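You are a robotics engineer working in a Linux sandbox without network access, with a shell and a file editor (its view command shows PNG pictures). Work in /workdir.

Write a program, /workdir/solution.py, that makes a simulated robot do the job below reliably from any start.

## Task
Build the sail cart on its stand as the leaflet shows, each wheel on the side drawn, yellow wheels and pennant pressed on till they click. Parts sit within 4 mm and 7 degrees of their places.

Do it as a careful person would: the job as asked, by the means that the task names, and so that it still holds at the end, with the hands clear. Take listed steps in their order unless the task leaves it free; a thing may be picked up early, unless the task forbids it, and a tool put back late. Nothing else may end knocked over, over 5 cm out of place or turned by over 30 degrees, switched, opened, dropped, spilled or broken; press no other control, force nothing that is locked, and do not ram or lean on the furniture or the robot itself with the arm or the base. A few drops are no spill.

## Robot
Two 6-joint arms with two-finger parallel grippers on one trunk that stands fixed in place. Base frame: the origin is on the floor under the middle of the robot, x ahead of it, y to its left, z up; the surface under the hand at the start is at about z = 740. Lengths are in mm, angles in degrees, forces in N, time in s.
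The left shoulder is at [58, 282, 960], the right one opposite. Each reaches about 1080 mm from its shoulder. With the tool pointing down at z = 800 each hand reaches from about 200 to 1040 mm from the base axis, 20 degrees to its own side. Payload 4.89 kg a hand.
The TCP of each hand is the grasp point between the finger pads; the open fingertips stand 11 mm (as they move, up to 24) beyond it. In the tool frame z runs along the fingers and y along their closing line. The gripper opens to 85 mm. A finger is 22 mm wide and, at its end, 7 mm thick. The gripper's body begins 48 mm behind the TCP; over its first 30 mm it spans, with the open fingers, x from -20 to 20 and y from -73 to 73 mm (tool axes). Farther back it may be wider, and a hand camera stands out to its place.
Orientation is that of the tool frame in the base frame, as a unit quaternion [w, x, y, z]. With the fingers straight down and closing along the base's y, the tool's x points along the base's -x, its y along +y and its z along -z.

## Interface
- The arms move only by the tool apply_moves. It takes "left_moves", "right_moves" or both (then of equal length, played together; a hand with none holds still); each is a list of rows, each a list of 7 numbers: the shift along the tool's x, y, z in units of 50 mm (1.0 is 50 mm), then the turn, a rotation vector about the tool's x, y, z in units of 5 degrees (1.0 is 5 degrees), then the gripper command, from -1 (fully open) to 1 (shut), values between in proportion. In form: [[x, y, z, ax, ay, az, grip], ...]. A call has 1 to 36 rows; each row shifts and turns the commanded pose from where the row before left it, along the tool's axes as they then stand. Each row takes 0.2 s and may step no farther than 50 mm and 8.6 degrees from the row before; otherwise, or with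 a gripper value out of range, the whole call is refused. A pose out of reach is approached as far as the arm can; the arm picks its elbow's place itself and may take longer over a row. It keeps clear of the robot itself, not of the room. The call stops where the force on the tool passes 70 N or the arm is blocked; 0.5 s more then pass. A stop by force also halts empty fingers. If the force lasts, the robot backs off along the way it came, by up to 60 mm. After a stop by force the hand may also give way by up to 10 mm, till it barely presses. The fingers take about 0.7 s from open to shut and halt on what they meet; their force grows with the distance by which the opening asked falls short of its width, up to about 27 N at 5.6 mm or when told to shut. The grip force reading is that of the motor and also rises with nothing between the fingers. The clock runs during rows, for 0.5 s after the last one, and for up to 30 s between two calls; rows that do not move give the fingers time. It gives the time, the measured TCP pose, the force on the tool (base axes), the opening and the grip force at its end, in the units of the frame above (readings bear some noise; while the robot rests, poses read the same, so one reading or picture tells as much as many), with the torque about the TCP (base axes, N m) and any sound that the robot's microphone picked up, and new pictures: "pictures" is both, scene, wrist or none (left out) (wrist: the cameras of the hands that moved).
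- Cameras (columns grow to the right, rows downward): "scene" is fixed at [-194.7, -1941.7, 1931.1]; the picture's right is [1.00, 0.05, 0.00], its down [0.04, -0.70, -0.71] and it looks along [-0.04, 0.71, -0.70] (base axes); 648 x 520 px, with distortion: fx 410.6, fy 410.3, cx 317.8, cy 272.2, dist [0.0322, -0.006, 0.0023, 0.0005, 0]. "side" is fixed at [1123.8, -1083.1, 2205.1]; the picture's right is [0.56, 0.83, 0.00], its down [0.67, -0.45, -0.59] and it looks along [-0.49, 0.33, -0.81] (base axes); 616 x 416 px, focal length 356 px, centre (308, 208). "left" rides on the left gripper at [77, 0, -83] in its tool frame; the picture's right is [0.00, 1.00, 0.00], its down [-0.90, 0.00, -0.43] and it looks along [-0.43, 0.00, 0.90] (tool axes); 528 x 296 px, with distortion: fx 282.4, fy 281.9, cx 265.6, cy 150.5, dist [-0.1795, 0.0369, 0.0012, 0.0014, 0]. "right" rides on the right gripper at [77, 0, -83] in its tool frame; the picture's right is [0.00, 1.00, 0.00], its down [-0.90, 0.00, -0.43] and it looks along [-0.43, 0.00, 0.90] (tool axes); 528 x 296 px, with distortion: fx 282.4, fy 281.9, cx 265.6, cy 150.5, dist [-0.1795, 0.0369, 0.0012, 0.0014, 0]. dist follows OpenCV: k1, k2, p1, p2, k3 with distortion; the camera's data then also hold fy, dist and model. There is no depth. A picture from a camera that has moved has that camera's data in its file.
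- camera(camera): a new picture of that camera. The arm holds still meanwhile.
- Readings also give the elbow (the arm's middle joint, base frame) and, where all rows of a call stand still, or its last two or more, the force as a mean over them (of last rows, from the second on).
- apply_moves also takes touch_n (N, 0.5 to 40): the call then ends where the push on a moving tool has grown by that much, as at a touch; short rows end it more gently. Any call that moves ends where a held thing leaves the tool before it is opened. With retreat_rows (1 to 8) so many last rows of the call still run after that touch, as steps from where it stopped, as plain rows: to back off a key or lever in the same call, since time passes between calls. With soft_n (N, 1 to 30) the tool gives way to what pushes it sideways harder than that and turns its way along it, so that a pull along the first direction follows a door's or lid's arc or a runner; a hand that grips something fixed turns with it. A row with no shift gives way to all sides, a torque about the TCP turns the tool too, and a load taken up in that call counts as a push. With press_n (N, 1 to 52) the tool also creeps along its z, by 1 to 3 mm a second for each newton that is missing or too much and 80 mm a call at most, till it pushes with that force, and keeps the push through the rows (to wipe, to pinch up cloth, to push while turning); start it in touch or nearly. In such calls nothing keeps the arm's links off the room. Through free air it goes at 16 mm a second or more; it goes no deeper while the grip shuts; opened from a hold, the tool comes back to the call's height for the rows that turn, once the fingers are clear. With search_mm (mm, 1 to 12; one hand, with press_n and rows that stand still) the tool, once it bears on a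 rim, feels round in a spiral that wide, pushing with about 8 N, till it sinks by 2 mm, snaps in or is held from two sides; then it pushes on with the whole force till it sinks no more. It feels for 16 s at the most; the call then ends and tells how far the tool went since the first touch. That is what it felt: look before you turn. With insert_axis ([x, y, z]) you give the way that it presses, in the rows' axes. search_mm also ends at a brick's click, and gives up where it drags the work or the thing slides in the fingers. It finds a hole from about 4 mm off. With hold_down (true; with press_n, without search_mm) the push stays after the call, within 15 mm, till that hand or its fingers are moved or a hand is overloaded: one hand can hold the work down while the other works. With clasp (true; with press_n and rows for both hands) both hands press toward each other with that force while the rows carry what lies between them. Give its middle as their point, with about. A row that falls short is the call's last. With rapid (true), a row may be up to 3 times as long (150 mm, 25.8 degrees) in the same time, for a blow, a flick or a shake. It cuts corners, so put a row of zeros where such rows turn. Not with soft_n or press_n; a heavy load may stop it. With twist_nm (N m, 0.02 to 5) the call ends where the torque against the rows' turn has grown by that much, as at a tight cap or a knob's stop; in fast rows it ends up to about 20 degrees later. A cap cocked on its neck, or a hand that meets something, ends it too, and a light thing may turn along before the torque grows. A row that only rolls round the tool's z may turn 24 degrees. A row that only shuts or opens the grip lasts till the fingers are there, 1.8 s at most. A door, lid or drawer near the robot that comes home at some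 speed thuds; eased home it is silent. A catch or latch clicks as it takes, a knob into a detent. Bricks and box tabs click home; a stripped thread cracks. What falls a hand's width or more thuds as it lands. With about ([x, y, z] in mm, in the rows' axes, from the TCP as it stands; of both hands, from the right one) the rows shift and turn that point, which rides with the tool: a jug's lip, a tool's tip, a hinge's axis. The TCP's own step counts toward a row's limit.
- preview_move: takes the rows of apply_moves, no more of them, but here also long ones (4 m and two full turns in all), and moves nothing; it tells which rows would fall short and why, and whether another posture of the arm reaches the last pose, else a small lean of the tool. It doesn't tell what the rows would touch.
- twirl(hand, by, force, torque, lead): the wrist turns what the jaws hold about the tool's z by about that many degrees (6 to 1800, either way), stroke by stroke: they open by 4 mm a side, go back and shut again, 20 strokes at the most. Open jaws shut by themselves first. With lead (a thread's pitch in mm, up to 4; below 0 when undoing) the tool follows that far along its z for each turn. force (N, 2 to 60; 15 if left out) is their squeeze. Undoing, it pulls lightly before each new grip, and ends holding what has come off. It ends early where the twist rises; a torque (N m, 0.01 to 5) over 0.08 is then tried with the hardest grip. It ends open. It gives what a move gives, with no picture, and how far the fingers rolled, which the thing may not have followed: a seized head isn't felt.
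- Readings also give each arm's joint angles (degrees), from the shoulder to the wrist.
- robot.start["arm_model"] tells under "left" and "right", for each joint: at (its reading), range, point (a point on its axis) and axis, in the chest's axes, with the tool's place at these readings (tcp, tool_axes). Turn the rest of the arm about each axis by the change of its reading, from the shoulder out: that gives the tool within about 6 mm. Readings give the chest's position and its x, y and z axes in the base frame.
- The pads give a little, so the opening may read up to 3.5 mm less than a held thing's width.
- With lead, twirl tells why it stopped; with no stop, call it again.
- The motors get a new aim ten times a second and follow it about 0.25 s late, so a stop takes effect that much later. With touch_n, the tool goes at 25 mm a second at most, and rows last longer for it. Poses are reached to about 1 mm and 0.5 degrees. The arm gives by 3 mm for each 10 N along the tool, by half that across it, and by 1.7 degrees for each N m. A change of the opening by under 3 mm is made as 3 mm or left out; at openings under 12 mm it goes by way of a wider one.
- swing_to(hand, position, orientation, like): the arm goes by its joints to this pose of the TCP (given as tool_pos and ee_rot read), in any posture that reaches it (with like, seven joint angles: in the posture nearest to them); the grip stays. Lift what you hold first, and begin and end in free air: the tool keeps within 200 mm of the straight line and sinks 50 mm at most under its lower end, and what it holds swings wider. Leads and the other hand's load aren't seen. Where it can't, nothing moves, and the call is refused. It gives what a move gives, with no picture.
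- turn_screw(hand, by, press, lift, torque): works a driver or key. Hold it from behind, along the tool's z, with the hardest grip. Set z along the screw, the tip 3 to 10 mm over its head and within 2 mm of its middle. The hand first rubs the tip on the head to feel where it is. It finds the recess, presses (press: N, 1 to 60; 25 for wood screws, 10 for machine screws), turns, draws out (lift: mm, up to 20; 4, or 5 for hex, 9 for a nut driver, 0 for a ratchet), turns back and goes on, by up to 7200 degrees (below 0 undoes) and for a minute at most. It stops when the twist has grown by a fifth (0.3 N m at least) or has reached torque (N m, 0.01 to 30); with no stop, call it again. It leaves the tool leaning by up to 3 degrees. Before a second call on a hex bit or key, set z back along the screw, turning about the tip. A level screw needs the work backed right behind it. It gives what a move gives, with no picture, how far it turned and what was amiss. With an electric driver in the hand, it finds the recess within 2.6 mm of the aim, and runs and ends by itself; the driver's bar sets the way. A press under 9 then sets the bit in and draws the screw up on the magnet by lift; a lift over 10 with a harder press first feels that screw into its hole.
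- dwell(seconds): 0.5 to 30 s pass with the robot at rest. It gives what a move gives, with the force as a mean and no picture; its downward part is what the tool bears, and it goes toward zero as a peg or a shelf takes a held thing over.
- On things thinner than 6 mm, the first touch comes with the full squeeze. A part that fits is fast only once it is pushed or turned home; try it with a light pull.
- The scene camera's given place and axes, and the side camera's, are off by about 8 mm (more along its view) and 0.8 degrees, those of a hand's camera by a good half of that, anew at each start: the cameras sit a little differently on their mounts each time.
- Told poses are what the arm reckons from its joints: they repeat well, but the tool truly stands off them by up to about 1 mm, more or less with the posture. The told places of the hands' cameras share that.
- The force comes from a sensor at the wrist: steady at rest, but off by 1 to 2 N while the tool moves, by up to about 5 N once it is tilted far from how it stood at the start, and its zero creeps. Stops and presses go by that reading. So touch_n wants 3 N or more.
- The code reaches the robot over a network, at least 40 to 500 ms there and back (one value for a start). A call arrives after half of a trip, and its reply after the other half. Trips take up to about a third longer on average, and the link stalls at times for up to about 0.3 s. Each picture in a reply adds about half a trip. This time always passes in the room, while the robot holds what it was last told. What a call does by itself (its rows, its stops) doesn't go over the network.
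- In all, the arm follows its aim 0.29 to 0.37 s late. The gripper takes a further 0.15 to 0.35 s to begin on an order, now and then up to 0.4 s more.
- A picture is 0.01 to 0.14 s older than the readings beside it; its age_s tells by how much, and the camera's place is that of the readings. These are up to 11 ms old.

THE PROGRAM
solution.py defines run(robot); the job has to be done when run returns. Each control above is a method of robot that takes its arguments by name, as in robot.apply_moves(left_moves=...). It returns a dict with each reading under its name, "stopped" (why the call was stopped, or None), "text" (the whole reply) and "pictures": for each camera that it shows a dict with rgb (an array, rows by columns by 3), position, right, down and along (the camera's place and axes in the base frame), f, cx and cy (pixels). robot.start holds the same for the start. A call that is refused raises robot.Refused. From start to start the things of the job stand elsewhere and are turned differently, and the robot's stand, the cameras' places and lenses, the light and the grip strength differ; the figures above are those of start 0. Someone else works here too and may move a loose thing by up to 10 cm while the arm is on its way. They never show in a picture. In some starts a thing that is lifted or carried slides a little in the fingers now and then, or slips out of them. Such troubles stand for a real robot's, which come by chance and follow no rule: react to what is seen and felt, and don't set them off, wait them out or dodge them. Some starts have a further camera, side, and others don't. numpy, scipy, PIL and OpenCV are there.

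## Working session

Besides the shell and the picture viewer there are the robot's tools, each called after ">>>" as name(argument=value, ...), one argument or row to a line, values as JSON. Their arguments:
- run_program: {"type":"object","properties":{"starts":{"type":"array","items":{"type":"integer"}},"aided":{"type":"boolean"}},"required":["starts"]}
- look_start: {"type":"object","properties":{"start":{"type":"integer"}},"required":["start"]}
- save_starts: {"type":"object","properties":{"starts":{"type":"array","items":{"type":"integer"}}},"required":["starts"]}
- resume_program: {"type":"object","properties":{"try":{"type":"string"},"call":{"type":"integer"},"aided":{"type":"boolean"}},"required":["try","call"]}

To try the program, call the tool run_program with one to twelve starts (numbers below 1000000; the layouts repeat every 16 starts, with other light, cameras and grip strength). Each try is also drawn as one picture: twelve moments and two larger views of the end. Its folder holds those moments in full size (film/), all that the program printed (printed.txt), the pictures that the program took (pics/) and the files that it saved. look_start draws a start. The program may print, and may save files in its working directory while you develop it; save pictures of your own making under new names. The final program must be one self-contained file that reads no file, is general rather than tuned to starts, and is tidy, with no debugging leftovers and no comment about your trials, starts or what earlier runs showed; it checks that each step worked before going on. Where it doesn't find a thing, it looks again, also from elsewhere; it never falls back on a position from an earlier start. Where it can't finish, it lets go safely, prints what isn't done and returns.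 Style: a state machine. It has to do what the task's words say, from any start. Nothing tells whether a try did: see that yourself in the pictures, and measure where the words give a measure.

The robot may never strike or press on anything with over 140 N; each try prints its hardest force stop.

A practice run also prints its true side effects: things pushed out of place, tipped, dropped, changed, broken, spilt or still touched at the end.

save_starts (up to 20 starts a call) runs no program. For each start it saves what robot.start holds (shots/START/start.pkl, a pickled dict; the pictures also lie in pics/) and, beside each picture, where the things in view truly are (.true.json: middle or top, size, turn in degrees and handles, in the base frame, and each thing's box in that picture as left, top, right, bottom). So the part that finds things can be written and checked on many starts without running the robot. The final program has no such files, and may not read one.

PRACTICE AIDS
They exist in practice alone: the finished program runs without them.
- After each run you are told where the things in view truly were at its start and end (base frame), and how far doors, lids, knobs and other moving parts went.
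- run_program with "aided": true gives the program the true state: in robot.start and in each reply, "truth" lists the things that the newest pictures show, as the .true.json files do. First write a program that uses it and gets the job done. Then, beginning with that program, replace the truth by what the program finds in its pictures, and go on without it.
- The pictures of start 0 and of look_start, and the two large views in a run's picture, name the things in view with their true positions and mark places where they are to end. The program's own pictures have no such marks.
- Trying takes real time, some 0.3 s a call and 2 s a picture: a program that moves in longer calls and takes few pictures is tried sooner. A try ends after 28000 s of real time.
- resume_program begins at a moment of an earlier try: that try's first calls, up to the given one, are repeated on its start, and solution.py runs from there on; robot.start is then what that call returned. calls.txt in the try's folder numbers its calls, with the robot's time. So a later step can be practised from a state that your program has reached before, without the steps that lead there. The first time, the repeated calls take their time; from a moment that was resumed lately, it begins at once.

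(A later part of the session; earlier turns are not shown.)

```bash
cd /workdir && cat src/4_vision.py
```

```text
# ---------------------------------------------------------------- pictures, and fitting the models to them

BOARD_RGB = np.array([92., 103., 112.])
HUES = {'red': (358, 12, 0.33), 'orange': (21, 10, 0.28), 'brown': (16, 11, 0.25), 'wood': (41, 14, 0.13),
        'timber': (29, 23, 0.17), 'yellow': (50, 8, 0.55), 'green': (132, 22, 0.25), 'teal': (172, 16, 0.35),
        'blue': (219, 14, 0.42), 'purple': (266, 20, 0.25)}
CANVAS = np.array([660, 372])
FREE, RESTING = (15, 15, 15, 20, 20, 20), (15, 15, 0.8, 1.5, 1.5, 20)


class Unknown:
    """A pose to be estimated: a guess, changed by three shifts and three turns in a frame, each with a spread."""

    def __init__(self, guess, spread, frame=None):
        self.frame = guess if frame is None else frame
        self.rest, self.spread, self.change = inv(self.frame) @ guess, np.array(spread, float), np.zeros(6)

    @property
    def value(self):
        return self.frame @ twist(self.change) @ self.rest


class Camera:
    """What is learnt about a hand's camera: how it sits on the hand, its colour cast, and how far off its arm reckons."""

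    def __init__(self):
        self.mount, self.gain, self.offset = Unknown(CAMERA, (6, 6, 6, 1, 1, 1)), None, np.zeros(3)


class Picture:
    """A hand camera's picture, freed of distortion. hands lists the grippers as they stood, as (shape, pose)."""

    def __init__(self, data, camera, hands):
        self.camera, self.hands, self.masks = camera, hands, {}
        axes = Rotation.from_matrix(np.array([data['right'], data['down'], data['along']]).T).as_matrix()
        self.tool = pose(data['position'] + camera.offset, axes) @ inv(CAMERA)
        self.slip = Unknown(np.eye(4), (0.3, 0.3, 0.3, 0.05, 0.05, 0.05))
        self.f = data['f']
        lens = np.array([[self.f, 0, data['cx']], [0, data.get('fy', self.f), data['cy']], [0, 0, 1]])
        ideal = np.array([[self.f, 0, CANVAS[0] / 2], [0, self.f, CANVAS[1] / 2], [0, 0, 1]])
        u, v = cv2.initUndistortRectifyMap(lens, np.array(data.get('dist', np.zeros(5))), None, ideal, CANVAS, cv2.CV_32FC1)
        height, width = data['rgb'].shape[:2]
        self.framed = (u > 1) & (u < width - 2) & (v > 1) & (v < height - 2)
        rgb = cv2.remap(data['rgb'].astype(np.float32), u, v, cv2.INTER_CUBIC, borderMode=cv2.BORDER_REPLICATE)
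        if camera.gain is None:
            camera.gain = 128 / np.median(rgb[self.framed], 0)
        self.glare = rgb.max(2) > 250
        self.rgb = cv2.GaussianBlur(rgb * camera.gain.astype(np.float32), (0, 0), 0.6)

    @property
    def view(self):
        return self.tool @ self.slip.value @ self.camera.mount.value

    @property
    def eye(self):
        return self.view[:3, 3]

    def project(self, points):
        local = apply(inv(self.view), points)
        return local[..., :2] / np.maximum(local[..., 2:], 1) * self.f + CANVAS / 2

    def ray(self, pixel):
        return unit(self.view[:3, :3] @ np.append((pixel - CANVAS / 2) / self.f, 1))

    def on_level(self, pixel, z):
        ray = self.ray(pixel)
        return self.eye + ray * (z - self.eye[2]) / min(ray[2], -0.05)

    def shows(self, points, bodies=(), margin=0.):
        """Which of the points are in the picture and hidden by neither a hand nor one of the bodies."""
        u, v = np.clip(self.project(points), 0, CANVAS - 1).astype(int).T
        framed = self.framed[v, u] & (u > 0) & (v > 0) & (u < CANVAS[0] - 1) & (v < CANVAS[1] - 1)
        return framed & ~hidden(self.eye, points, self.hands, 0.7) & ~hidden(self.eye, points, bodies, margin)

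    def cover(self, bodies, chosen=lambda solid, distance: True):
        """The pixels that the bodies' chosen pieces take up."""
        mask, back = np.zeros(CANVAS[::-1], np.uint8), inv(self.view)
        for shape, T in bodies:
            for solid in shape.solids:
                local = apply(back @ T, solid.points)
                if local[:, 2].min() > 5 and chosen(solid, norm(local.mean(0))):
                    fill(mask, local[:, :2] / local[:, 2:] * self.f + CANVAS / 2, 1)
        return mask

    @cached_property
    def open(self):
        """The pixels that show the room rather than a hand."""
        return self.framed & (cv2.dilate(self.cover(self.hands), np.ones((3, 3))) == 0)

    def likeness(self, colour, distance=None):
        """From 0 to 1, how well each pixel has the colour. White is what is lighter than all round it, in bead-sized spots."""
        spot = colour == 'white' and int(5.5 * self.f / (distance or self.eye[2] - BOARD_Z)) * 4 + 1
        if (colour, spot) not in self.masks:
            hue, saturation, value = cv2.split(cv2.cvtColor(np.maximum(self.rgb, 1), cv2.COLOR_RGB2HSV))
            if spot:
                ground = cv2.morphologyEx(cv2.GaussianBlur(value, (0, 0), 1.2), cv2.MORPH_OPEN, np.ones((spot, spot)))
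                level = np.maximum(1.12 * ground, (ground + cv2.dilate(value, np.ones((spot // 2,) * 2))) / 2)
                terms = [(value / level - 1) / 0.08 + 0.5, (0.17 - saturation) / 0.06 + 0.5]
            else:
                middle, tolerance, least = HUES[colour]
                terms = [(tolerance - np.abs((hue - middle + 180) % 360 - 180)) / 5 + 0.5, (saturation - least) / 0.1 + 0.5]
                if colour == 'wood':
                    terms = [np.maximum(np.minimum(*terms), 0.55 * self.glare), (0.6 - saturation) / 0.1 + 0.5]
            self.masks[colour, spot] = np.clip(np.minimum(*terms), 0, 1).astype(np.float32)
        return self.masks[colour, spot]

    def edges(self, shape, T, bodies, reach):
        """Points on the shape's edges, the edges' normals in the picture, where they show within reach, and how clearly."""
        points, along, outward, owner = shape.visible(apply(inv(T), self.eye), 2.5 / self.f)
        points = apply(T, points)
        keep = self.shows(points, bodies, 0.2) if len(points) else np.zeros(0, bool)
        points, along, outward, owner = points[keep], along[keep] @ T[:3, :3].T, outward[keep] @ T[:3, :3].T, owner[keep]
        pixels = self.project(points)
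        if not len(points):
            return points, pixels, pixels, np.zeros(0)
        tangent = unit(self.project(points + along * 0.01) - pixels)
        normal = tangent[:, ::-1] * (-1, 1)
        normal *= np.where(((self.project(points + outward * 0.01) - pixels) * normal).sum(1) < 0, -1, 1)[:, None]
        steps = np.arange(-reach - 2, reach + 2.01, 0.5)
        lines = pixels[:, None] + steps[:, None] * normal[:, None]

        def profile(image, which=slice(None)):
            maps = [(lines[which] + k * tangent[which, None]).astype(np.float32) for k in (-1, 0, 1)]
            return sum(cv2.remap(image, m[..., 0], m[..., 1], cv2.INTER_CUBIC) for m in maps) / 3

        colours = profile(self.rgb)
        slope = norm(colours[:, 4:-2] - colours[:, 2:-4])
        score = np.sqrt(slope) * np.exp(-0.5 * (steps[3:-3] / (0.7 * reach)) ** 2)
        for i, solid in enumerate(shape.solids):
            which = (owner == i) & (norm(outward) > 0)
            if solid.colour in HUES and which.any():
                like = np.clip(profile(self.likeness(solid.colour), which), 0, 1)
                score[which] *= (0.15 + like[:, :-6]) * (1.4 - like[:, 6:])
        peaks = (slope[:, 1:-1] >= slope[:, :-2]) & (slope[:, 1:-1] > slope[:, 2:]) & (slope[:, 1:-1] > 5)
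        best = (score[:, 1:-1] * peaks).argmax(1) + 1
        a, b, c = (slope[np.arange(len(best)), best + k] for k in (-1, 0, 1))
        offset = steps[best + 3] + np.clip(0.25 * (a - c) / (a - 2 * b + c - 1e-6), -0.5, 0.5)
        return points, normal, pixels + offset[:, None] * normal, np.minimum(b / 25, 1) * peaks.any(1)


def fill(mask, corners, value):
    hull = cv2.convexHull(np.clip(corners * 16, -1e5, 1e5).astype(np.int32))
    cv2.fillConvexPoly(mask, hull, value, shift=4)


def fit(pictures, things, bodies=(), reaches=(6, 4, 2.5, 1.5, 1.5), mounts=False):
    """Fits things, given as (shape, Unknown), to the pictures' edges; gives the share of each one's edges that agree."""
    unknowns = [u for _, u in things] + [p.slip for p in pictures] + [p.camera.mount for p in pictures if mounts]
    unknowns = list(dict.fromkeys(unknowns))
    columns = {u: slice(6 * i, 6 * i + 6) for i, u in enumerate(unknowns)}
    prior = np.concatenate([u.spread for u in unknowns]) ** -2.
    for picture in pictures:
        picture.slip.change = np.zeros(6)
    for reach in reaches:
        rows, errors, trusts, agree, seen = [], [], [], np.zeros(len(things)), np.full(len(things), 1e-6)
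        placed = [(shape, u.value) for shape, u in things]
        for picture in pictures:
            for i, (shape, u) in enumerate(things):
                points, normal, found, clear = picture.edges(*placed[i], [*bodies, *placed[:i], *placed[i + 1:]], reach)
                pixels = picture.project(points)
                pull = np.stack([((picture.project(points + 0.01 * axis) - pixels) * normal).sum(1) / 0.01 for axis in (X, Y, Z)], 1)
                J = np.zeros((len(points), len(prior)))
                for v, frame, sign in [(u, u.frame, 1), (picture.slip, picture.tool, -1), (picture.camera.mount, picture.tool @ CAMERA, -1)]:
                    if v in columns:
                        lever = np.radians(np.cross(points - apply(frame, v.change[:3]), pull))
                        J[:, columns[v]] = sign * np.c_[pull @ frame[:3, :3], lever @ frame[:3, :3]]
                rows.append(J)
                errors.append(((pixels - found) * normal).sum(1))
                trusts.append(clear)
                agree[i] += np.exp(-0.5 * (errors[-1] / 0.8) ** 2) @ np.sqrt(clear)
                seen[i] += len(clear)
        J, error, trust = np.vstack(rows), np.concatenate(errors), np.concatenate(trusts)
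        change, step = np.concatenate([u.change for u in unknowns]), np.zeros(len(prior))
        for scale in np.linspace(0.5, 0.2, 6) * reach:
            weight = trust / (1 + ((error + J @ step) / scale) ** 2) / max(0.6, 0.3 * reach) ** 2
            step = -np.linalg.solve(J.T @ (J * weight[:, None]) + np.diag(prior), J.T @ (weight * error) + prior * change)
        for u in unknowns:
            u.change = u.change + step[columns[u]]
    return agree / seen


class Window:
    """A small piece of a picture round a place, with the evidence for and against a kind's colours."""

    def __init__(self, picture, kind, place, search, bodies):
        self.picture, self.kind, self.back, distance = picture, kind, inv(picture.view), norm(place - picture.eye)
        pixel = picture.project(place)
        pixels_per_mm = picture.f / distance * (1 + (norm(pixel - CANVAS / 2) / picture.f) ** 2)
        radius = (kind.shape.radius + norm(kind.centre - kind.shape.middle)) * pixels_per_mm * 1.1
        self.scale = min((12 + 5 * np.sqrt(kind.shape.radius)) / radius, 1.5)
        self.half, self.pad = int(radius * self.scale) + 2, int(search * pixels_per_mm * self.scale) + 1
        self.corner = pixel - (self.half + self.pad) / self.scale
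        covered = picture.cover(bodies, lambda solid, far: far < distance or solid.colour in kind.colours)
        known = (picture.open & (covered == 0)).astype(np.float32)
        warp, size = np.c_[np.eye(2), -self.corner] * self.scale, (2 * (self.half + self.pad) + 1,) * 2
        self.known = cv2.warpAffine(known, warp, size)
        self.evidence = np.dstack([cv2.warpAffine((2 * picture.likeness(c, distance) - 1) * known, warp, size) for c in kind.colours])

    def draw(self, T, pad):
        """The kind's colours at this pose, in a window with this much padding; white shows only where it faces up."""
        shape, size, eye = self.kind.shape, 2 * (self.half + pad) + 1, apply(inv(T), self.picture.eye)
        labels, camera = np.zeros((size, size), np.uint8), self.back @ T

        def paint(points, label):
            local = apply(camera, points)
            pixels = local[:, :2] / np.maximum(local[:, 2:], 1) * self.picture.f + CANVAS / 2
            fill(labels, (pixels - self.corner) * self.scale + pad - self.pad, label)

        for solid in sorted(shape.solids, key=lambda solid: -solid.heights(eye).max()):
            points = solid.points
            if solid.colour == 'white':
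                lit = (solid.planes[:, :3] @ T[2, :3] > 0.35) & (solid.heights(eye) > 0)
                points = points[(solid.heights(points)[:, lit] > -0.01).any(1)]
            if len(points):
                paint(points, self.kind.colours.index(solid.colour) + 1 if solid.colour else 0)
        for outline, normal in shape.rims:
            if (eye - outline[0]) @ normal > 0:
                paint(outline, 0)
        return (labels[..., None] == np.arange(1, len(self.kind.colours) + 1)).astype(np.float32)

    def slide(self, T):
        """The best overlap as the drawing slides over the window, and the ray to the part's centre there."""
        _, score, _, at = cv2.minMaxLoc(cv2.matchTemplate(self.evidence, self.draw(T, 0), cv2.TM_CCORR))
        pixel = self.picture.project(apply(T, self.kind.centre)) + (np.array(at) - self.pad) / self.scale
        return score, self.picture.ray(pixel)

    def overlap(self, T):
        """The areas where the drawing and the colours agree, that either takes up, and of the whole drawing."""
        drawn = self.draw(T, self.pad)
        halo = cv2.dilate(drawn, np.ones((9, 9))).reshape(drawn.shape) - drawn
        present = (self.evidence + self.known[..., None]) / 2
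        return np.array([(drawn * present).sum(), (drawn * self.known[..., None] + halo * present).sum(), drawn.sum()])


def agreement(windows, T):
    """From 0 to 1, how well the colours bear out a pose."""
    shared, either, drawn = sum(window.overlap(T) for window in windows)
    return shared / max(either, 0.3 * drawn, 1)


def attitudes(kind, ups):
    """Rotations with each of these directions up, turned every way."""
    yaws = np.arange(0, 360, 6 if kind.shape.radius > 80 and len(ups) < 40 else 15 if len(ups) < 40 else 24)
    return np.vstack([turn(Z, yaws[:1] if kind.is_round and abs(up[2]) > 0.99 else yaws) @ turn_onto(up, Z) for up in ups])


def all_ups(kind):
    k = np.arange(90) + 0.5
    z, around = (np.cos(np.radians(np.arange(0, 181, 4.5))), 0) if kind.is_round else (1 - k / 45, 2.39996 * k)
    return np.c_[np.sqrt(1 - z * z) * np.cos(around), np.sqrt(1 - z * z) * np.sin(around), z]


def candidates(kind, windows, place, rotations, floor, count):
    """The few poses whose colours fit best; with a floor's height, the part is taken to rest on it."""
    heights = (kind.centre - kind.shape.points) @ rotations[:, 2].T
    centres = np.tile(place, (len(rotations), 1))
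    if floor is not None:
        centres[:, 2] = floor + heights.max(0)
    poses = pose(centres - rotations @ kind.centre, rotations)
    first = [windows[0].slide(T) for T in pose(place - rotations @ kind.centre, rotations)]
    scored = []
    for i in np.argsort([-score for score, _ in first])[:12 * count]:
        level = np.diag([0.001, 0.001, 0.001 if floor is None else 3])
        A, b = level.copy(), level @ centres[i]
        for window in windows:
            ray = window.slide(pose(place - rotations[i] @ kind.centre, rotations[i]))[1]
            across = np.eye(3) - np.outer(ray, ray)
            A, b = A + across, b + across @ window.picture.eye
        poses[i, :3, 3] += np.linalg.solve(A, b) - centres[i]
        scored.append((-agreement(windows, poses[i]), i))
    chosen = []
    for _, i in sorted(scored):
        axes = slice(2, 3) if kind.is_round else slice(0, 3)
        if all(angle(rotations[i].T[axes], T[:3, :3].T[axes]).max() > 25 for T in chosen):
            chosen.append(poses[i])
    return chosen[:count]


def outline_matches(kind, pictures, T, spread, bodies, axes, count):
    """The few poses round T at which the part's edges fall on the clearest edges of the pictures."""
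    frame = pose(apply(T, kind.centre), axes)
    steps = np.random.default_rng(0).normal(size=(4000, 6)) * np.array(spread) * 0.7
    changes, scores = frame @ pose(steps[:, :3], turn(steps[:, 3:], 1)) @ inv(frame), np.zeros(len(steps))
    for picture in pictures:
        points, normal, _, _ = picture.edges(kind.shape, T, bodies, 3)
        if len(points):
            pixels = picture.project(apply(changes, points))
            a, b = (cv2.remap(picture.rgb, *np.float32(pixels + side * normal).transpose(2, 0, 1), cv2.INTER_LINEAR) for side in (-1, 1))
            scores += np.minimum(norm(a - b) / 25, 1).sum(1)
    chosen = []
    for i in np.argsort(-scores)[:200]:
        if all(norm((steps[i] - steps[k]) * (1, 1, 1, 0.1, 0.1, 0.1)) > 1.5 for k in chosen):
            chosen.append(i)
    return changes[chosen[:count]] @ T


def refine(kind, pictures, windows, T, spread, bodies, axes=np.eye(3)):
    """A pose fitted to the edges from a rough one, whose spread is given in these axes, and its merit from 0 to 1."""
    unknown = Unknown(T, spread, pose(apply(T, kind.centre), axes))
    reach = float(np.clip(round(0.2 * kind.shape.radius * pictures[0].f / norm(T[:3, 3] - pictures[0].eye)), 3, 10))
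    edges = fit(pictures, [(kind.shape, unknown)], bodies, (reach, reach, min(reach, 4), 3, 2, 1.5, 1.5))[0]
    return (edges + agreement(windows, unknown.value)) / 2 if windows else edges, unknown.value


def relocate(kind, pictures, T, spread, bodies, axes=np.eye(3)):
    """The merit and the pose of a part that should be at T, but may have slid or turned; white is judged by its edges alone."""
    place = apply(T, kind.centre)
    windows = [Window(picture, kind, place, 15, bodies) for picture in pictures if kind.colour != 'white']
    best = refine(kind, pictures, windows, T, spread, bodies, axes)
    if best[0] < 0.8:
        turns = np.vstack([[np.eye(3)], *[turn(axis, np.arange(-3.5, 4) * size) for axis, size in zip(axes.T, spread[3:])]])
        starts = candidates(kind, windows, place, turns @ T[:3, :3], None, 3) if windows else []
        for start in [*starts, *outline_matches(kind, pictures, T, spread, bodies, axes, 4 - len(starts))]:
            merit, found = refine(kind, pictures, windows, start, spread, bodies, axes)
            best = (merit, found) if merit > best[0] + 0.03 else best
    return best


def recognise(kind, pictures, place, bodies, floors, search=25):
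    """The merit and the pose of a part that lies near the place, resting at one of the floors' heights or any other way."""
    best = 0, None
    for ups, level, spread in [(kind.rests, floor, RESTING) for floor in floors] + [(all_ups(kind), None, FREE)]:
        if level is None and (best[0] > 0.85 or floors and best[0] < 0.3):
            break
        windows = [Window(picture, kind, place, search, bodies) for picture in pictures]
        for T in candidates(kind, windows, place, attitudes(kind, ups), level, 4):
            merit, T = refine(kind, pictures, windows, T, spread, bodies)
            merit += 0.02 * (level is not None) + 0.02 * (T[2, 2] > 0.7)
            if merit > best[0]:
                best = merit, T
        place = place if best[0] < 0.4 else apply(best[1], kind.centre)
    return best


def blobs(picture, colour, ignore):
    """The middle pixel, the area and the length of each patch of a colour, leaving out the pixels to ignore."""
    mask = ((picture.likeness(colour) > 0.5) & picture.open & (ignore == 0)).astype(np.uint8)
    _, _, stats, middles = cv2.connectedComponentsWithStats(cv2.morphologyEx(mask, cv2.MORPH_CLOSE, np.ones((5, 5))))
    return [(middle, area, max(w, h)) for middle, (_, _, w, h, area) in zip(middles[1:], stats[1:]) if area > 12]
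```

```bash
cd /workdir && cat src/3_kin.py src/5_world.py
```

```text
# ---------------------------------------------------------------- the arms' kinematics

SIDE = {'left': 1, 'right': -1}
OTHER = {'left': 'right', 'right': 'left'}
UPPER_ARM, FOREARM, WRIST_LINK, WRIST_OFFSET, HAND_LENGTH = 425., 392., 100., 134., 242.
JOINT_LOW, JOINT_HIGH = np.array([-100, -60, 16, 15, 18, -171]), np.array([100, 105, 155, 262, 144, 171])


def shoulder(hand):
    return np.array([60., 420. * SIDE[hand], 960.])


def joints_for(hand, T):
    """The six joint angles for tool poses; a pose out of reach gives a straight elbow."""
    s, x, z = SIDE[hand], T[..., :3, 0], T[..., :3, 2]
    w = T[..., :3, 3] - HAND_LENGTH * z - shoulder(hand)
    out = np.sqrt(np.maximum(w[..., 0] ** 2 + w[..., 1] ** 2 - WRIST_OFFSET ** 2, 1))
    heading = np.arctan2(w[..., 1], w[..., 0]) + s * np.arctan2(WRIST_OFFSET, out)
    ahead = np.stack([np.cos(heading), np.sin(heading), 0 * heading], -1)
    across = np.cross(Z, ahead)
    wrist = unit(np.cross(z, across))
    r, h = out - WRIST_LINK * (wrist * ahead).sum(-1), w[..., 2] - WRIST_LINK * wrist[..., 2]
    elbow = np.arccos(np.clip((r * r + h * h - UPPER_ARM ** 2 - FOREARM ** 2) / (2 * UPPER_ARM * FOREARM), -1, 1))
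    lift = np.arctan2(r, h) - np.arctan2(FOREARM * np.sin(elbow), UPPER_ARM + FOREARM * np.cos(elbow))
    pitch = lift + elbow - np.arctan2(-wrist[..., 2], (wrist * ahead).sum(-1))
    swing = np.pi / 2 + np.arcsin(np.clip(s * (z * across).sum(-1), -1, 1))
    roll = np.arctan2(s * (np.cross(wrist, x) * z).sum(-1), -(wrist * x).sum(-1))
    return np.degrees(np.stack([-s * heading, lift, elbow, pitch, swing, roll], -1))


def arm_at(hand, joints):
    """Tool poses for joint angles, and the corners of the arm's chain from the shoulder to the wrist."""
    s = SIDE[hand]
    base, lift, elbow, pitch, swing, roll = np.moveaxis(np.radians(joints), -1, 0)[..., None]
    ahead = np.cos(base) * X - s * np.sin(base) * Y
    across = np.cross(Z, ahead)
    wrist = np.cos(lift + elbow - pitch) * ahead - np.sin(lift + elbow - pitch) * Z
    z = np.sin(swing) * np.cross(across, wrist) - s * np.cos(swing) * across
    x = -np.cos(roll) * wrist + s * np.sin(roll) * np.cross(z, wrist)
    inward = -s * WRIST_OFFSET * across
    chain = np.cumsum(np.stack([shoulder(hand) + inward, UPPER_ARM * (np.sin(lift) * ahead + np.cos(lift) * Z), -inward,
                                FOREARM * (np.sin(lift + elbow) * ahead + np.cos(lift + elbow) * Z), inward,
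                                WRIST_LINK * wrist], -2), -2)
    return pose(chain[..., 5, :] + HAND_LENGTH * z, np.stack([x, np.cross(z, x), z], -1)), chain


def strain(hand, T):
    """A cost that grows as tool poses come near the joints' limits, and is infinite beyond them."""
    joints = joints_for(hand, T)
    slack = np.minimum(joints - JOINT_LOW, JOINT_HIGH - joints)
    return np.where((slack > 0).all(-1), (np.maximum(1 - slack / 22, 0) ** 2).sum(-1), np.inf)


def arm_balls(hand, T):
    """Centres and radii of balls that cover the arm, up to the gripper, for tool poses."""
    chain = arm_at(hand, joints_for(hand, T))[1]
    chain = np.concatenate([chain, apply(T, [[0, 0, -200]])], -2)
    links = [(0, 1, 11, 60), (0, 1, 3, 62), (0, 1, 11, 48), (-0.1, 1, 4, 47), (-0.2, 1, 4, 47), (-0.6, 1, 3, 46)]
    centres = [chain[..., i, None, :] + np.linspace(a, b, n)[:, None] * (chain[..., i + 1, None, :] - chain[..., i, None, :])
               for i, (a, b, n, _) in enumerate(links)]
    return np.concatenate(centres, -2), np.concatenate([np.full(n, float(r)) for _, _, n, r in links])


# ---------------------------------------------------------------- what is where, and the ways between

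class Trouble(Exception):
    """A step went otherwise than planned; the state machine looks again and goes on from there."""


class Part:
    """A part, with its goal in the cart's frame and the part that it goes on, if any.

    Its place is in the frame of its carrier: the room, a hand or the cart.
    """

    def __init__(self, kind, goal, base=None):
        self.kind, self.goal, self.base = kind, goal, base
        self.carrier = self.place = self.last_seen = self.grasp = None
        self.clicked = self.done = False

    @property
    def pose(self):
        return self.place if self.carrier is None or self.place is None else self.carrier.pose @ self.place

    @property
    def centre(self):
        return apply(self.pose, self.kind.centre)

    @property
    def points(self):
        return apply(self.pose, self.kind.points)

    def put(self, T, carrier=None):
        self.carrier, self.place = carrier, T if carrier is None else inv(carrier.pose) @ T
        self.last_seen = self.centre

    def lose(self):
        self.last_seen = self.last_seen if self.place is None else self.centre
        self.carrier = self.place = None


class Hand:
    """A hand: its measured pose, the pose and the grip it was last told, its camera, and where it backs off to in trouble."""

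    def __init__(self, name, reading):
        self.name, self.camera, self.order, self.refuge = name, Camera(), -1., None
        self.home = pose((340, 400 * SIDE[name], 1200), DOWN)
        self.read(reading)
        self.aim = self.pose

    def read(self, reading):
        w, *xyz = reading[self.name + '_ee_rot']
        self.pose = pose(reading[self.name + '_tool_pos'] + self.camera.offset, Rotation.from_quat([*xyz, w]).as_matrix())
        self.opening, self.force = reading[self.name + '_opening'], np.array(reading[self.name + '_wrist_force'])

    def rows(self, poses):
        """The rows of apply_moves that lead through these poses."""
        steps = untwist(inv(np.array([self.aim, *poses[:-1]])) @ np.array(poses)) / (50, 50, 50, 5, 5, 5)
        return [[*step, self.order] for step in steps.tolist()]

    @property
    def shape(self):
        return gripper(round(np.clip(self.opening, 0, 85)))


class Cart:
    """The chassis, which lies loose on its stand, and the stand's own pose."""

    def __init__(self, T):
        self.kind, self.pose, self.stand = CART, T, T

    @property
    def creep(self):
        """How far the chassis has slid forward on the stand."""
        return (inv(self.stand) @ self.pose)[0, 3]


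def line(A, B, count):
    """Poses from just after A to B, moving and turning evenly."""
    s = np.linspace(0, 1, count + 1)[1:]
    return pose(A[:3, 3] + np.outer(s, B[:3, 3] - A[:3, 3]), A[:3, :3] @ turn(rotvec(A[:3, :3].T @ B[:3, :3]), s))


def leg(hand, A, B, stride):
    """Rows from A to B, straight in position; a wide turn goes the way that the joints would take it."""
    joints = joints_for(hand.name, np.stack([A, B]))
    length, swing = norm(B[:3, 3] - A[:3, 3]), norm(rotvec(A[:3, :3].T @ B[:3, :3]))
    count = int(max(length / stride, swing / 7, np.abs(joints[1] - joints[0]).max() / 9)) + 1
    poses = line(A, B, count)
    while swing > 30 or abs(joints[1, 5] - joints[0, 5]) > 150:
        poses = line(A, B, count)
        poses[:-1, :3, :3] = arm_at(hand.name, np.linspace(*joints, count + 1)[1:-1])[0][:, :3, :3]
        if norm(untwist(inv(np.vstack([[A], poses[:-1]])) @ poses)[:, 3:]).max() < 8:
            break
        count += 2
    return poses


def upright(T, axis):
    """A pose's rotation, tilted so that its z lies along the axis."""
    return turn_onto(T[:3, 2], axis) @ T[:3, :3]


def alike(kind, T, reference):
    """Of the poses in which a kind looks as it does at T, the one turned least from the reference."""
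    options = T @ kind.spins
    T = options[np.einsum('nij,ij->n', options[:, :3, :3], reference[:3, :3]).argmax()]
    return pose(T[:3, 3], upright(reference, T[:3, 2])) if kind.is_round else T


def moved(T, shift):
    return pose(T[..., :3, 3] + shift, T[..., :3, :3])


def backed(T, distance):
    """Tool poses drawn back along the fingers."""
    return T @ pose(np.multiply.outer(distance, -Z))


def detours(hand, start, goal):
    """Yields lists of poses to go by on the way from the start to the goal, the lowest and simplest first."""
    def raised(T, rise):
        return moved(T, Z * max(min(start[2, 3], goal[2, 3]) + rise - T[2, 3], 0))

    yield []
    for rise in 25, 60, 100, 150, 210, 280:
        yield [raised(start, rise), raised(goal, rise)]
    out, back_in = [T if np.isinf(strain(hand.name, backed(T, 40))) else backed(T, 40) for T in (start, goal)]
    for rise in 0, 60, 150, 260:
        A, B = raised(out, rise), raised(back_in, rise)
        half = leg(hand, A, B, 20)
        for shift in (0, 0, 80), (-120, 0, 30), (-60, 130 * SIDE[hand.name], 60), (-220, 100 * SIDE[hand.name], 120):
            yield [out, A, moved(half[len(half) // 2], shift), B, back_in]
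        for middle in pose(A[:3, 3], B[:3, :3]), pose(B[:3, 3], A[:3, :3]), hand.home:
            yield [A, middle, B]
    chance = np.random.default_rng(0)
    for _ in range(25):
        A, B = [moved(T, chance.normal((-30, 0, 40), 50)) for T in (out, back_in)]
        if np.isfinite(strain(hand.name, np.stack([A, B]))).all():
            yield [out, A, B, back_in]


UNSEEN = Shape([Solid(box((-640, 640), (-210, 300), (-59, 64)))])
SIGHTS = np.array([turn(Z, around) @ turn(X, 180 - tilt) @ turn(Z, roll) for tilt in (0, 18, 33, 47, 60, 72, 82)
                   for around in np.arange(0, 360, 18 if tilt else 360) for roll in np.arange(0, 360, 24)])


class World:
    """The hands, the cart and the parts; tells what is in the way and plans paths and views."""

    def __init__(self, start):
        self.hands = self.left, self.right = [Hand(name, start) for name in SIDE]
        self.cart, self.surveyed, self.setbacks, self.leeway = None, False, 0, 0.
        axles, mast = [Part(AXLE, pose((x, -53.5, AXLE_Z), ACROSS)) for x in AXLE_X], Part(MAST, pose((MAST_X, 0, MAST_Z)))
        self.parts = axles + [Part(kind, axle.goal @ pose(z * Z), axle) for kind, z in ((BEAD, 82), (WHEEL, 94.5)) for axle in axles]
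        self.parts += [Part(SEAT, pose((SEAT_X, 0, 0))), Part(NOSE, pose((NOSE_X, 0, 0))), mast]
        self.parts += [Part(kind, mast.goal @ pose(z * Z), mast) for kind, z in ((SAIL, 47.5), (PENNANT, 169.5))]

    def target(self, part):
        """Where a part belongs, given where the cart and the part that it goes on now are."""
        if not part.base or part.base.carrier is not self.cart:
            return self.cart.pose @ part.goal
        T = part.base.pose @ inv(part.base.goal) @ part.goal
        if part.kind is not SAIL:
            T[:3, :3] = upright(self.cart.pose @ part.goal, T[:3, 2])
        return T

    def misfit(self, part):
        """How far a part is short of its target, how far beside the way to it, and by how much it is turned."""
        target = self.target(part)
        error = untwist(inv(target) @ alike(part.kind, part.pose, target))
        return -error[2] * np.sign(part.kind.travel), norm(error[:2]), norm(error[3:])

    def whim(self, shape):
        """Small random costs that grow with the setbacks, so that a plan that failed is not made again and again."""
        return 0.5 * min(self.setbacks, 4) * np.random.default_rng(self.setbacks).random(shape)

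    def other(self, hand):
        return self.right if hand is self.left else self.left

    def held(self, hand):
        return next((part for part in self.parts if part.carrier is hand), None)

    def loose(self):
        return [part for part in self.parts if part.carrier is None and part.place is not None]

    def things(self, *but):
        """The bodies that stand on the board, save the given parts (or the cart)."""
        found = [(shape, self.cart.stand) for shape in (HOLDERS, PINS, STAND, LABEL)]
        found += [(CHASSIS, self.cart.pose)] * (self.cart not in but)
        return found + [(part.kind.shape, part.pose) for part in self.parts if part.place is not None and part not in but]

    def obstacles(self, *but):
        """The things and the room; the leaflet may stand anywhere in its shape, which gives way to a part that lies there."""
        room = [(shape, self.cart.stand) for shape in [BOARD, TABLE, WALL] + [UNSEEN] * (not self.surveyed)]
        homes = [(part.kind.shape, self.cart.stand @ HOMES[part.kind]) for part in self.parts if part.kind in HOMES and part.last_seen is None]
        return room + [(LEAFLET, self.cart.stand @ pose(self.leeway * Y))] + homes + self.things(*but)

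    def floors(self, place):
        """The heights of what a part near this place may rest on."""
        offset = np.abs(apply(inv(self.cart.stand), place))[:2]
        inside, by_deck = np.min((420, 170) - offset), (offset < (130, 70)).all()
        return [BOARD_Z] * int(inside > -20) + [TABLE_Z] * int(inside < 20) + [DECK_Z] * int(by_deck)

    def grounded(self, kind, T):
        """The pose of a loose part, brought onto the floor that it all but rests on."""
        gap = min(apply(T, kind.shape.points)[:, 2].min() - self.floors(T[:3, 3]), key=abs)
        return moved(T, Z * (np.clip(gap, -0.3, 0.4) - gap)) if abs(gap) < 2.5 else T

    def room(self, hand, poses, shape, bodies, load=None, beside=()):
        """The least gap at each tool pose between the bodies and the gripper, its arm and its load, given as (shape, grip).

        beside lists where the other arm's gripper stands, as (shape, pose). The arms keep well clear of each other.
        """
        least = np.where(np.isfinite(strain(hand.name, poses)), 6., -9.)
        balls, radii = arm_balls(hand.name, poses)
        least = np.minimum(least, (gaps(balls, bodies, 80) - radii).min(1) - 6)
        for other in beside:
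            theirs, their_radii = arm_balls(OTHER[hand.name], other[1])
            least = np.minimum(least, (norm(balls[:, :, None] - theirs) - radii[:, None] - their_radii).min((1, 2)) - 33)
            least = np.minimum(least, (gaps(balls, [other], 100) - radii).min(1) - 18)
            least = np.minimum(least, (gaps(apply(inv(poses), theirs), [(shape, np.eye(4))], 100) - their_radii).min(1) - 18)
        for mover, offset in [(shape, np.eye(4))] + [load] * bool(load):
            left = least > -3
            least[left] = np.minimum(least[left], clearance(mover, poses[left] @ offset, [*bodies, *beside]))
        return least

    def can_follow(self, hand, path):
        return True

    def room_now(self, hand, poses):
        """The gaps for a hand as it is, with its load, and with the other arm where it stands."""
        part, other = self.held(hand), self.other(hand)
        return self.room(hand, poses, hand.shape, self.obstacles(part), part and (part.kind.shape, part.place), [(other.shape, other.pose)])

    def route(self, hand, goal, berth=5.):
        """Rows that take the hand to the goal, as low as may be, keeping this far from things; None if there is no way."""
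        start, stride = hand.aim, 30 if self.held(hand) else 45
        ends, known = self.room_now(hand, np.stack([start, goal])), {}
        if ends[1] < 0:
            return None

        def free(poses):
            """Near its ends a path may be as tight as they are."""
            away = np.stack([norm(poses[:, :3, 3] - T[:3, 3]) + norm(rotvec(T[:3, :3].T @ poses[:, :3, :3])) for T in (start, goal)], 1)
            return (self.room_now(hand, poses) > np.minimum((ends + 0.06 * away).min(1) - 0.7, berth)).all()

        def rows(A, B):
            key = A.tobytes() + B.tobytes()
            if key not in known:
                poses = leg(hand, A, B, stride)
                fine = np.vstack([line(a, b, 4) for a, b in zip([A, *poses], poses)])
                smooth = np.abs(np.diff(joints_for(hand.name, fine), axis=0)).max() < 10
                known[key] = [*poses, B] if smooth and free(poses) and free(fine) else None
            return known[key]

        ways = ([(A, B) for A, B in zip([start, *way], [*way, goal]) if not np.allclose(A, B)] for way in detours(hand, start, goal))
        paths = ([T for A, B in legs for T in rows(A, B)] for legs in ways if all(rows(A, B) for A, B in legs))
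        return next((path for path in islice(paths, 4) if self.can_follow(hand, path)), None)

    def way_to_view(self, hand, points, subjects, wish, distances):
        """Rows to a pose from which the hand's camera sees the points; wish gives camera poses their cost."""
        mount, target = hand.camera.mount.value, (points.min(0) + points.max(0)) / 2
        views = np.vstack([pose(target - SIGHTS[:, :, 2] * distance, SIGHTS @ turn(X, -7)) for distance in distances])
        tools = views @ inv(mount)
        travel = np.abs(joints_for(hand.name, tools) - joints_for(hand.name, hand.aim))
        cost = wish(views) + strain(hand.name, tools) + travel @ (1, 1, 1, 1, 1, 0.5) / 500 + self.whim(len(views))
        other = self.other(hand)
        bodies = [*self.things(*subjects), (other.shape, other.pose)]
        own = [(hand.shape, np.eye(4))] + [(part.kind.shape, part.place) for part in self.parts if part.carrier is hand]
        order = np.argsort(cost)[:np.isfinite(cost).sum()]
        blocked, ranked = {}, []
        for batch in np.array_split(order, len(order) // 100 + 1):
            if ranked and len(batch) and cost[batch[0]] > min(ranked)[0] and len(ranked) > 8:
                break
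            for i in batch[self.room_now(hand, tools[batch]) > 5] if len(batch) else ():
                key = views[i, :3, 3].round().tobytes()
                if key not in blocked:
                    blocked[key] = hidden(views[i, :3, 3], points, bodies)
                local = apply(inv(views[i]), points)
                unseen = blocked[key] | (np.abs(local[:, :2]) > local[:, 2:] * (0.95, 0.5)).any(1)
                unseen |= hidden(mount[:3, 3], apply(mount, local), own)
                ranked.append((cost[i] + 6 * unseen.mean(), i))
        for berth in 5, 1.5:
            for _, i in sorted(ranked)[:8]:
                path = self.route(hand, tools[i], berth)
                if path is not None:
                    return path


def novelty(target, pictures, axis=None):
    """A wish for views that tell most about the target's place (across the axis) beyond what the pictures tell."""
    def evidence(eyes):
        sight = unit(target - eyes)
        return (np.eye(3) - sight[..., None] * sight[..., None, :]) * (170 / norm(target - eyes))[..., None, None] ** 2

    def wish(views):
        eyes = views[:, :3, 3]
        repeats = sum(3 * np.exp(-(angle(eyes - target, picture.eye - target) / 20) ** 2) for picture in pictures)
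        return 2 * np.log(np.trace(matters @ inv(known + evidence(eyes)), axis1=1, axis2=2)) + repeats

    known = sum((evidence(picture.eye) for picture in pictures), 0.08 * np.eye(3))
    matters = np.eye(3) if axis is None else np.eye(3) - 0.9 * np.outer(axis, axis)
    return wish
```

```bash
cd /workdir && cat src/6_grasp.py
```

```text
# ---------------------------------------------------------------- choosing grasps, hand-overs and places to put things

STANDOFF, HOVER, HAND_OVER_COST = 38., 9., 3.
Choice = namedtuple('Choice', 'cost hand grasp tool')
HandOver = namedtuple('HandOver', 'cost giver taker tool place')


def lean(tools):
    return angle(tools[..., :3, 2], -Z)


def inward(part, target):
    """The way that a part goes in to its target."""
    return target[:3, 2] * np.sign(part.kind.travel)


def cheapest(choices):
    return min(choices, key=lambda choice: choice.cost, default=None)


def shortlist(choices, count):
    """The cheapest few choices of each family of grasps, for each hand."""
    families = {}
    for choice in sorted(choices, key=lambda choice: choice.cost):
        families.setdefault((choice.hand, choice.grasp.family), []).append(choice)
    return [choice for family in families.values() for choice in family[:count]]


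def gap_between(giver, taker, relative, least):
    """The gap between two grippers, shut to these widths, as one comes to the relative poses and the other leaves."""
    gap = clearance(gripper(taker), relative, [(gripper(giver), np.eye(4))], 3)
    for back in 0, 14, STANDOFF:
        for mover, stayer, poses in (taker, giver, relative), (giver, taker, inv(relative)):
            ok = gap > least
            gap[ok] = np.minimum(gap[ok], clearance(gripper(spread(mover, 5)), backed(poses[ok], back), [(gripper(stayer), np.eye(4))], 3))
    return gap


def pairings(kind, givers, takers, least):
    """Yields hand-overs, cheapest first, in which two grasps hold the part together with at least this gap."""
    pairs = [(a, b) for a in givers for b in takers if a.hand is not b.hand]
    if not pairs:
        return
    theirs = kind.spins @ np.array([b.grasp.tool for _, b in pairs])[:, None]
    relative = inv(np.array([a.grasp.tool for a, _ in pairs]))[:, None] @ theirs
    apart = angle(relative[..., :3, 2], Z)
    cost = np.array([a.cost + b.cost for a, b in pairs])[:, None] + HAND_OVER_COST + ((apart - 100) / 60) ** 2
    order = np.argsort(np.where(apart > 58, cost, np.inf), axis=None)[:min((apart > 58).sum(), 3000)]
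    widths, waiting = np.array([(a.grasp.width, b.grasp.width) for a, b in pairs]), []
    for start in range(0, len(order), 150):
        i, spin = np.unravel_index(order[start:start + 150], cost.shape)
        waiting.sort(key=lambda found: found.cost)
        while waiting and waiting[0].cost <= cost[i[0], spin[0]]:
            yield waiting.pop(0)
        for both in np.unique(widths[i], axis=0):
            same = (widths[i] == both).all(1)
            for n, k, gap in zip(i[same], spin[same], gap_between(*map(int, both), relative[i[same], spin[same]], least)):
                if gap > least:
                    waiting.append(HandOver(cost[n, k] + 0.3 * (3 - gap), *pairs[n], theirs[n, k], None))
    yield from sorted(waiting, key=lambda found: found.cost)


class Planner(World):
    """Finds how a part gets from where it is to its goal."""

    def choices(self, frames, grasps, hands, cost_of, gap_of):
        """For each hand and grasp, the cheapest tool pose over the part's frames that has room."""
        if not grasps:
            return []
        found, widths = [], np.array([grasp.width for grasp in grasps])
        tools = frames @ np.array([grasp.tool for grasp in grasps])[:, None]
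        lowest = (tools[..., 2, :3] @ gripper(30).points.T).min(-1) + tools[..., 2, 3]
        for hand in hands:
            cost = np.where(lowest > TABLE_Z - 4, cost_of(tools) + strain(hand.name, tools), np.inf)
            cost += np.array([grasp.cost for grasp in grasps])[:, None] + self.whim(cost.shape)
            best = np.full(len(grasps), np.inf)
            for _ in range(min(len(frames), 7)):
                for width in np.unique(widths):
                    i = np.flatnonzero((widths == width) & (cost.min(1) < best - 0.2))
                    k = cost[i].argmin(1)
                    for n, spin, gap in zip(i, k, gap_of(hand, tools[i, k], int(width)) if len(i) else ()):
                        total = cost[n, spin] + 0.5 * max(3 - gap, 0)
                        if gap > 0.6 and total < best[n]:
                            best[n] = total
                            found.append(Choice(total, hand, grasps[n], tools[n, spin]))
                        cost[n, (spin + np.array([-1, 1])) % len(frames)] += 0.4
                        cost[n, spin] = np.inf
        return list({(choice.hand, id(choice.grasp)): choice for choice in found}.values())

    def sweep(self, hand, stages, bodies, beside=None):
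        """The least gap over stages of (tool poses, opening, gap to spare); unless told, the other hand is at rest."""
        least, beside = np.full(len(stages[0][0]), 6.), beside or [(gripper(85), self.other(hand).home)]
        for tools, opening, spare in stages:
            ok = least > 0
            if ok.any():
                least[ok] = np.minimum(least[ok], self.room(hand, tools[ok], gripper(opening), bodies, None, beside) - spare)
        return least

    @staticmethod
    def pick_stages(part, tools, width, opening):
        lift = 35 if part.kind in (MAST, SAIL) else 8
        return [(tools, width, 0), (moved(tools, lift * Z), width, 0)] + [(backed(tools, d), opening, d / 20) for d in (0, 14, STANDOFF)]

    def fit_stages(self, part, tools, width, short):
        way, length = inward(part, self.target(part)), abs(part.kind.travel) + HOVER
        stages = [(moved(tools, -way * d), width, 0) for d in np.linspace(short, length, int(length / 25) + 2)]
        return stages + [(backed(moved(tools, -way * short), d), spread(width, 4), 0) for d in (0, 14, STANDOFF)]

    def picks(self, part, *ignored):
        """Choices for taking a loose part; where there is no room otherwise, by narrow openings and awkward grasps too."""
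        bodies = self.obstacles(part, *ignored)
        for room, limit in (7, AWKWARD), (3, NEVER):
            grasps = [grasp._replace(opening=spread(grasp.width, room)) for grasp in part.kind.grasps if grasp.cost < limit]
            found = self.choices(
                part.pose @ part.kind.spins[:24], grasps, self.hands, lambda tools: (lean(tools) / 50) ** 2,
                lambda hand, tools, width: self.sweep(hand, self.pick_stages(part, tools, width, spread(width, room)), bodies))
            if found:
                break
        return found

    def fits(self, part, grasps, hands, short=0.):
        """Choices for fitting the part by these grasps, up to so far short; those whose own camera sees the joint come cheaper."""
        target, bodies = self.target(part), self.obstacles(part)
        grasps = [grasp._replace(cost=grasp.cost + grasp.fit_cost) for grasp in grasps if grasp.fit_cost < NEVER]

        def cost_of(tools):
            local = apply(inv(tools @ CAMERA), apply(target, part.kind.mouth) + 4 * inward(part, target))
            framed = (np.abs(local[..., :2]) < local[..., 2:] * (0.9, 0.48)).all(-1)
            return (lean(tools) / 70) ** 2 + 0.8 * ~framed + 0.3 * (np.arange(tools.shape[1]) > 0) * (part.kind is MAST)

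        return self.choices(target @ part.kind.spins, grasps, hands, cost_of,
                            lambda hand, tools, width: self.sweep(hand, self.fit_stages(part, tools, width, short), bodies))

    def presses(self, hands, part, middle, way, depth, run_up, beside=None):
        """Choices, cheapest first, for shut fingertips to push a part so deep, in line with this middle."""
        rear = ((apply(part.pose, part.kind.shape.points) - middle) @ way).min()
        frames = pose(middle + rear * way, turn_onto(Z, way) @ turn(Z, np.arange(0, 360, 15)))

        def gap_of(hand, tools, _):
            before = self.sweep(hand, [(moved(tools, -way * d), 0, -3) for d in (2, run_up)], self.obstacles(), beside)
            stages = [(moved(tools, way * d), 0, 0) for d in np.linspace(depth, 0, int(depth / 15) + 1, endpoint=False)]
            return np.minimum(before, self.sweep(hand, stages, self.obstacles(part), beside))

        return sorted(self.choices(frames, PRESSES, hands, lambda tools: (lean(tools) / 60) ** 2, gap_of), key=lambda choice: choice.cost)

    def nudges(self, part):
        """Yields pushes along the floor, as (way, length, choices), that bring a cornered part into the open, or nearer to it."""
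        bodies, lowest = self.obstacles(part), apply(part.pose, part.kind.shape.points)[:, 2].min()
        middle, options, lesser = np.append(part.centre[:2], lowest + 8), [], []
        near = self.things(part) + [(BOARD, self.cart.stand)] * int(lowest < TABLE_Z + 5)
        for way in turn(Z, np.arange(0, 360, 15)) @ X:
            room = clearance(part.kind.shape, moved(part.pose, np.outer(np.arange(0, 61, 5), way) + 2 * Z), bodies)
            for length in 10, 20, 35, 60:
                end = middle + way * length
                if room[:length // 5 + 1].min() >= min(room[0], 0) and gaps(end + 25 * way, [(TABLE, self.cart.stand)], 30) < 22:
                    options.append((length / 5 - gaps(end + np.outer((0, 15, 30), Z), near, 45).min(), way, length))
        for i in np.argsort([cost for cost, _, _ in options] + 8 * self.whim(len(options))):
            _, way, length = options[i]
            choices, ghost = self.presses(self.hands, part, middle, way, length, 4), Part(part.kind, part.goal)
            ghost.put(moved(part.pose, way * length))
            if choices and self.picks(ghost, part):
                yield way, length, choices
            elif choices:
                lesser.append((way, length, choices))
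        yield from lesser

    def meeting(self, part, plan):
        """A pose for the part, low over free board or where it is now, at which the hand-over has room; or None."""
        _, giver, taker, tool, _ = plan
        spots = np.array([(x, y, z) for x in (-270, -210, -150, 150, 220) for y in (-70, -10, 50) for z in (45, 70, 100, 140, 190)], float)
        spots = np.vstack([spots, [(x, -110, z) for x in (-70, 0, 70) for z in (70, 100, 140, 190)]])
        turned = SIGHTS[::2] @ giver.grasp.tool[:3, :3].T
        places = apply(self.cart.stand, spots - 48 * Z)
        detour = norm(places - part.centre) + norm(places - self.target(part)[:3, 3])
        spot_cost = spots[:, 2] / 60 + np.maximum(-spots[:, 1], 0) / 80 + (detour - detour.min()) / 400
        turn_cost = (angle(SIGHTS[::2, :, 2], -Z) / 80) ** 4 + (angle(turned @ tool[:3, 2], -Z) / 80) ** 4
        turned, turn_cost = turned[turn_cost < 3], turn_cost[turn_cost < 3]
        poses = pose(places[:, None] - turned @ part.kind.centre, turned).reshape(-1, 4, 4)
        cost = (spot_cost[:, None] + turn_cost).ravel() + self.whim(len(poses))
        if part.carrier is giver.hand:
            poses, cost = np.vstack([poses, [part.pose]]), np.append(cost, 0)
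        A, B = poses @ giver.grasp.tool, poses @ tool
        cost += strain(giver.hand.name, A) + strain(taker.hand.name, B)
        order, bodies = np.argsort(cost)[:min(np.isfinite(cost).sum(), 1500)], self.obstacles(part)
        for start in range(0, len(order), 100):
            i = order[start:start + 100]
            for hand, tools, width in (giver.hand, A, giver.grasp.width), (taker.hand, B, taker.grasp.width):
                i = i[self.sweep(hand, [(backed(tools[i], d), spread(width), 0) for d in (0, STANDOFF)], bodies) > 5.9]
            for n in i[clearance(part.kind.shape, poses[i], bodies, 20) > 15][:12]:
                tools, beside = backed(B[n], np.array([12, STANDOFF])), [(gripper(giver.grasp.width), A[n])]
                if self.room(taker.hand, tools, gripper(taker.grasp.width), [], None, beside).min() > -0.5:
                    return poses[n]

    def hand_over_plan(self, part, givers, takers, limit=np.inf):
        """The cheapest hand-over that has a meeting place and costs less than the limit; or None."""
        for plan in islice(pairings(part.kind, givers, takers, -0.5 if part.carrier in self.hands else 1.2), 6):
            place = self.meeting(part, plan) if plan.cost < limit else None
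            if place is not None:
                return plan._replace(place=place)

    def chain(self, part, starts, direct, finishes):
        """Of the starts, the one to take, and the hand-over that follows it, if any; None if none leads to the goal."""
        starts, finishes, start = shortlist(starts, 4), shortlist(finishes, 3), cheapest(direct)
        plan = self.hand_over_plan(part, starts, finishes, start.cost if start else np.inf)
        if plan or start:
            return (plan.giver, plan) if plan else (start, None)
        relays = [Choice(grasp.cost + abs(np.sin(2 * np.arccos(np.clip(grasp.tool[2, 2], -1, 1)))), self.other(hand), grasp, None)
                  for grasp in part.kind.grasps for hand in {finish.hand for finish in finishes}]
        relays = [(relay, next(pairings(part.kind, [relay], finishes, 1.2), None)) for relay in shortlist(relays, 4)]
        plan = self.hand_over_plan(part, starts, [relay._replace(cost=onward.cost) for relay, onward in relays if onward])
        return plan and (plan.giver, plan)

    def plan_pick(self, part, *ignored):
        """The pick that begins the cheapest way to the part's goal; None if there is none."""
        starts, finishes = self.picks(part, *ignored), self.fits(part, part.kind.grasps, self.hands)
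        costs = {(choice.hand, choice.grasp.tool.tobytes()): choice.cost for choice in finishes}
        direct = [start._replace(cost=start.cost + costs[key]) for start in starts
                  for key in [(start.hand, start.grasp.tool.tobytes())] if key in costs]
        found = starts and finishes and self.chain(part, starts, direct, finishes)
        return found[0] if found else None

    def plan_carry(self, part):
        """For a held part, the choice to fit it by and no hand-over, or its grasp and the next hand-over; or None."""
        hand, grasp = part.carrier, part.grasp._replace(tool=inv(part.place))
        direct = self.fits(part, [grasp], [hand]) or part.kind is BEAD and self.fits(part, [grasp], [hand], 7)
        if direct:
            return direct[0], None
        return self.chain(part, [Choice(0, hand, grasp, hand.pose)], [], self.fits(part, part.kind.grasps, self.hands))

    def parking(self, part, zones):
        """The best way to set a held part down on free board outside the zones, upright if it can be; None if there is none."""
        hand, kind, grasp = part.carrier, part.kind, part.grasp._replace(tool=inv(part.place))
        bodies, spots = self.obstacles(part), apply(self.cart.stand, np.mgrid[-390:391:20, -130:131:20, -48:-47].reshape(3, -1).T)
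        space = gaps(spots + 4 * Z, [*self.things(part), *zones], 120) - min(kind.shape.radius, 45)
        cost = norm(spots - part.centre) / 200 + np.maximum(45 - space, 0) / 10 + np.where(space > 8, 0, np.inf)
        ups = [turn(Z, around) @ up for up in kind.rests[kind in (MAST, SAIL):]
               for around in (range(0, 360, 15) if kind.is_round and abs(up[2]) < 0.99 else [0])]
        turned = np.vstack([turn(Z, np.arange(0, 360, 15)) @ turn_onto(up, Z) for up in [*ups, part.pose[2, :3]]])
        depths = [((kind.centre - points) @ turned[:, 2].T).max(0) for points in (kind.shape.points, apply(grasp.tool, hand.shape.points))]
        fall = np.maximum(depths[1] + 1 - depths[0], 0)
        turn_cost = np.where(fall < 15, fall / 3, np.inf) + 2 * (turned[:, 2, 2] < 0.9) + 4 * (np.arange(len(turned)) >= 24 * len(ups))
        for spot in spots[np.argsort(cost)[:min(np.isfinite(cost).sum(), 60):4]]:
            frames = pose(spot + np.outer(depths[0] + fall + 0.8, Z) - turned @ kind.centre, turned)
            tools = frames @ grasp.tool
            cost = turn_cost + (lean(tools) / 50) ** 2 + strain(hand.name, tools) + angle(tools[:, :3, 0], hand.aim[:3, 0]) / 180
            i = np.argsort(cost)[:min(np.isfinite(cost).sum(), 120)]
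            i = i[self.sweep(hand, self.pick_stages(part, tools[i], grasp.width, spread(grasp.width, 4)), bodies) > 0]
            i = i[clearance(kind.shape, moved(frames[i], 3 * Z), [*self.things(part), *zones]) > 2]
            if len(i):
                return tools[i[0]]
```

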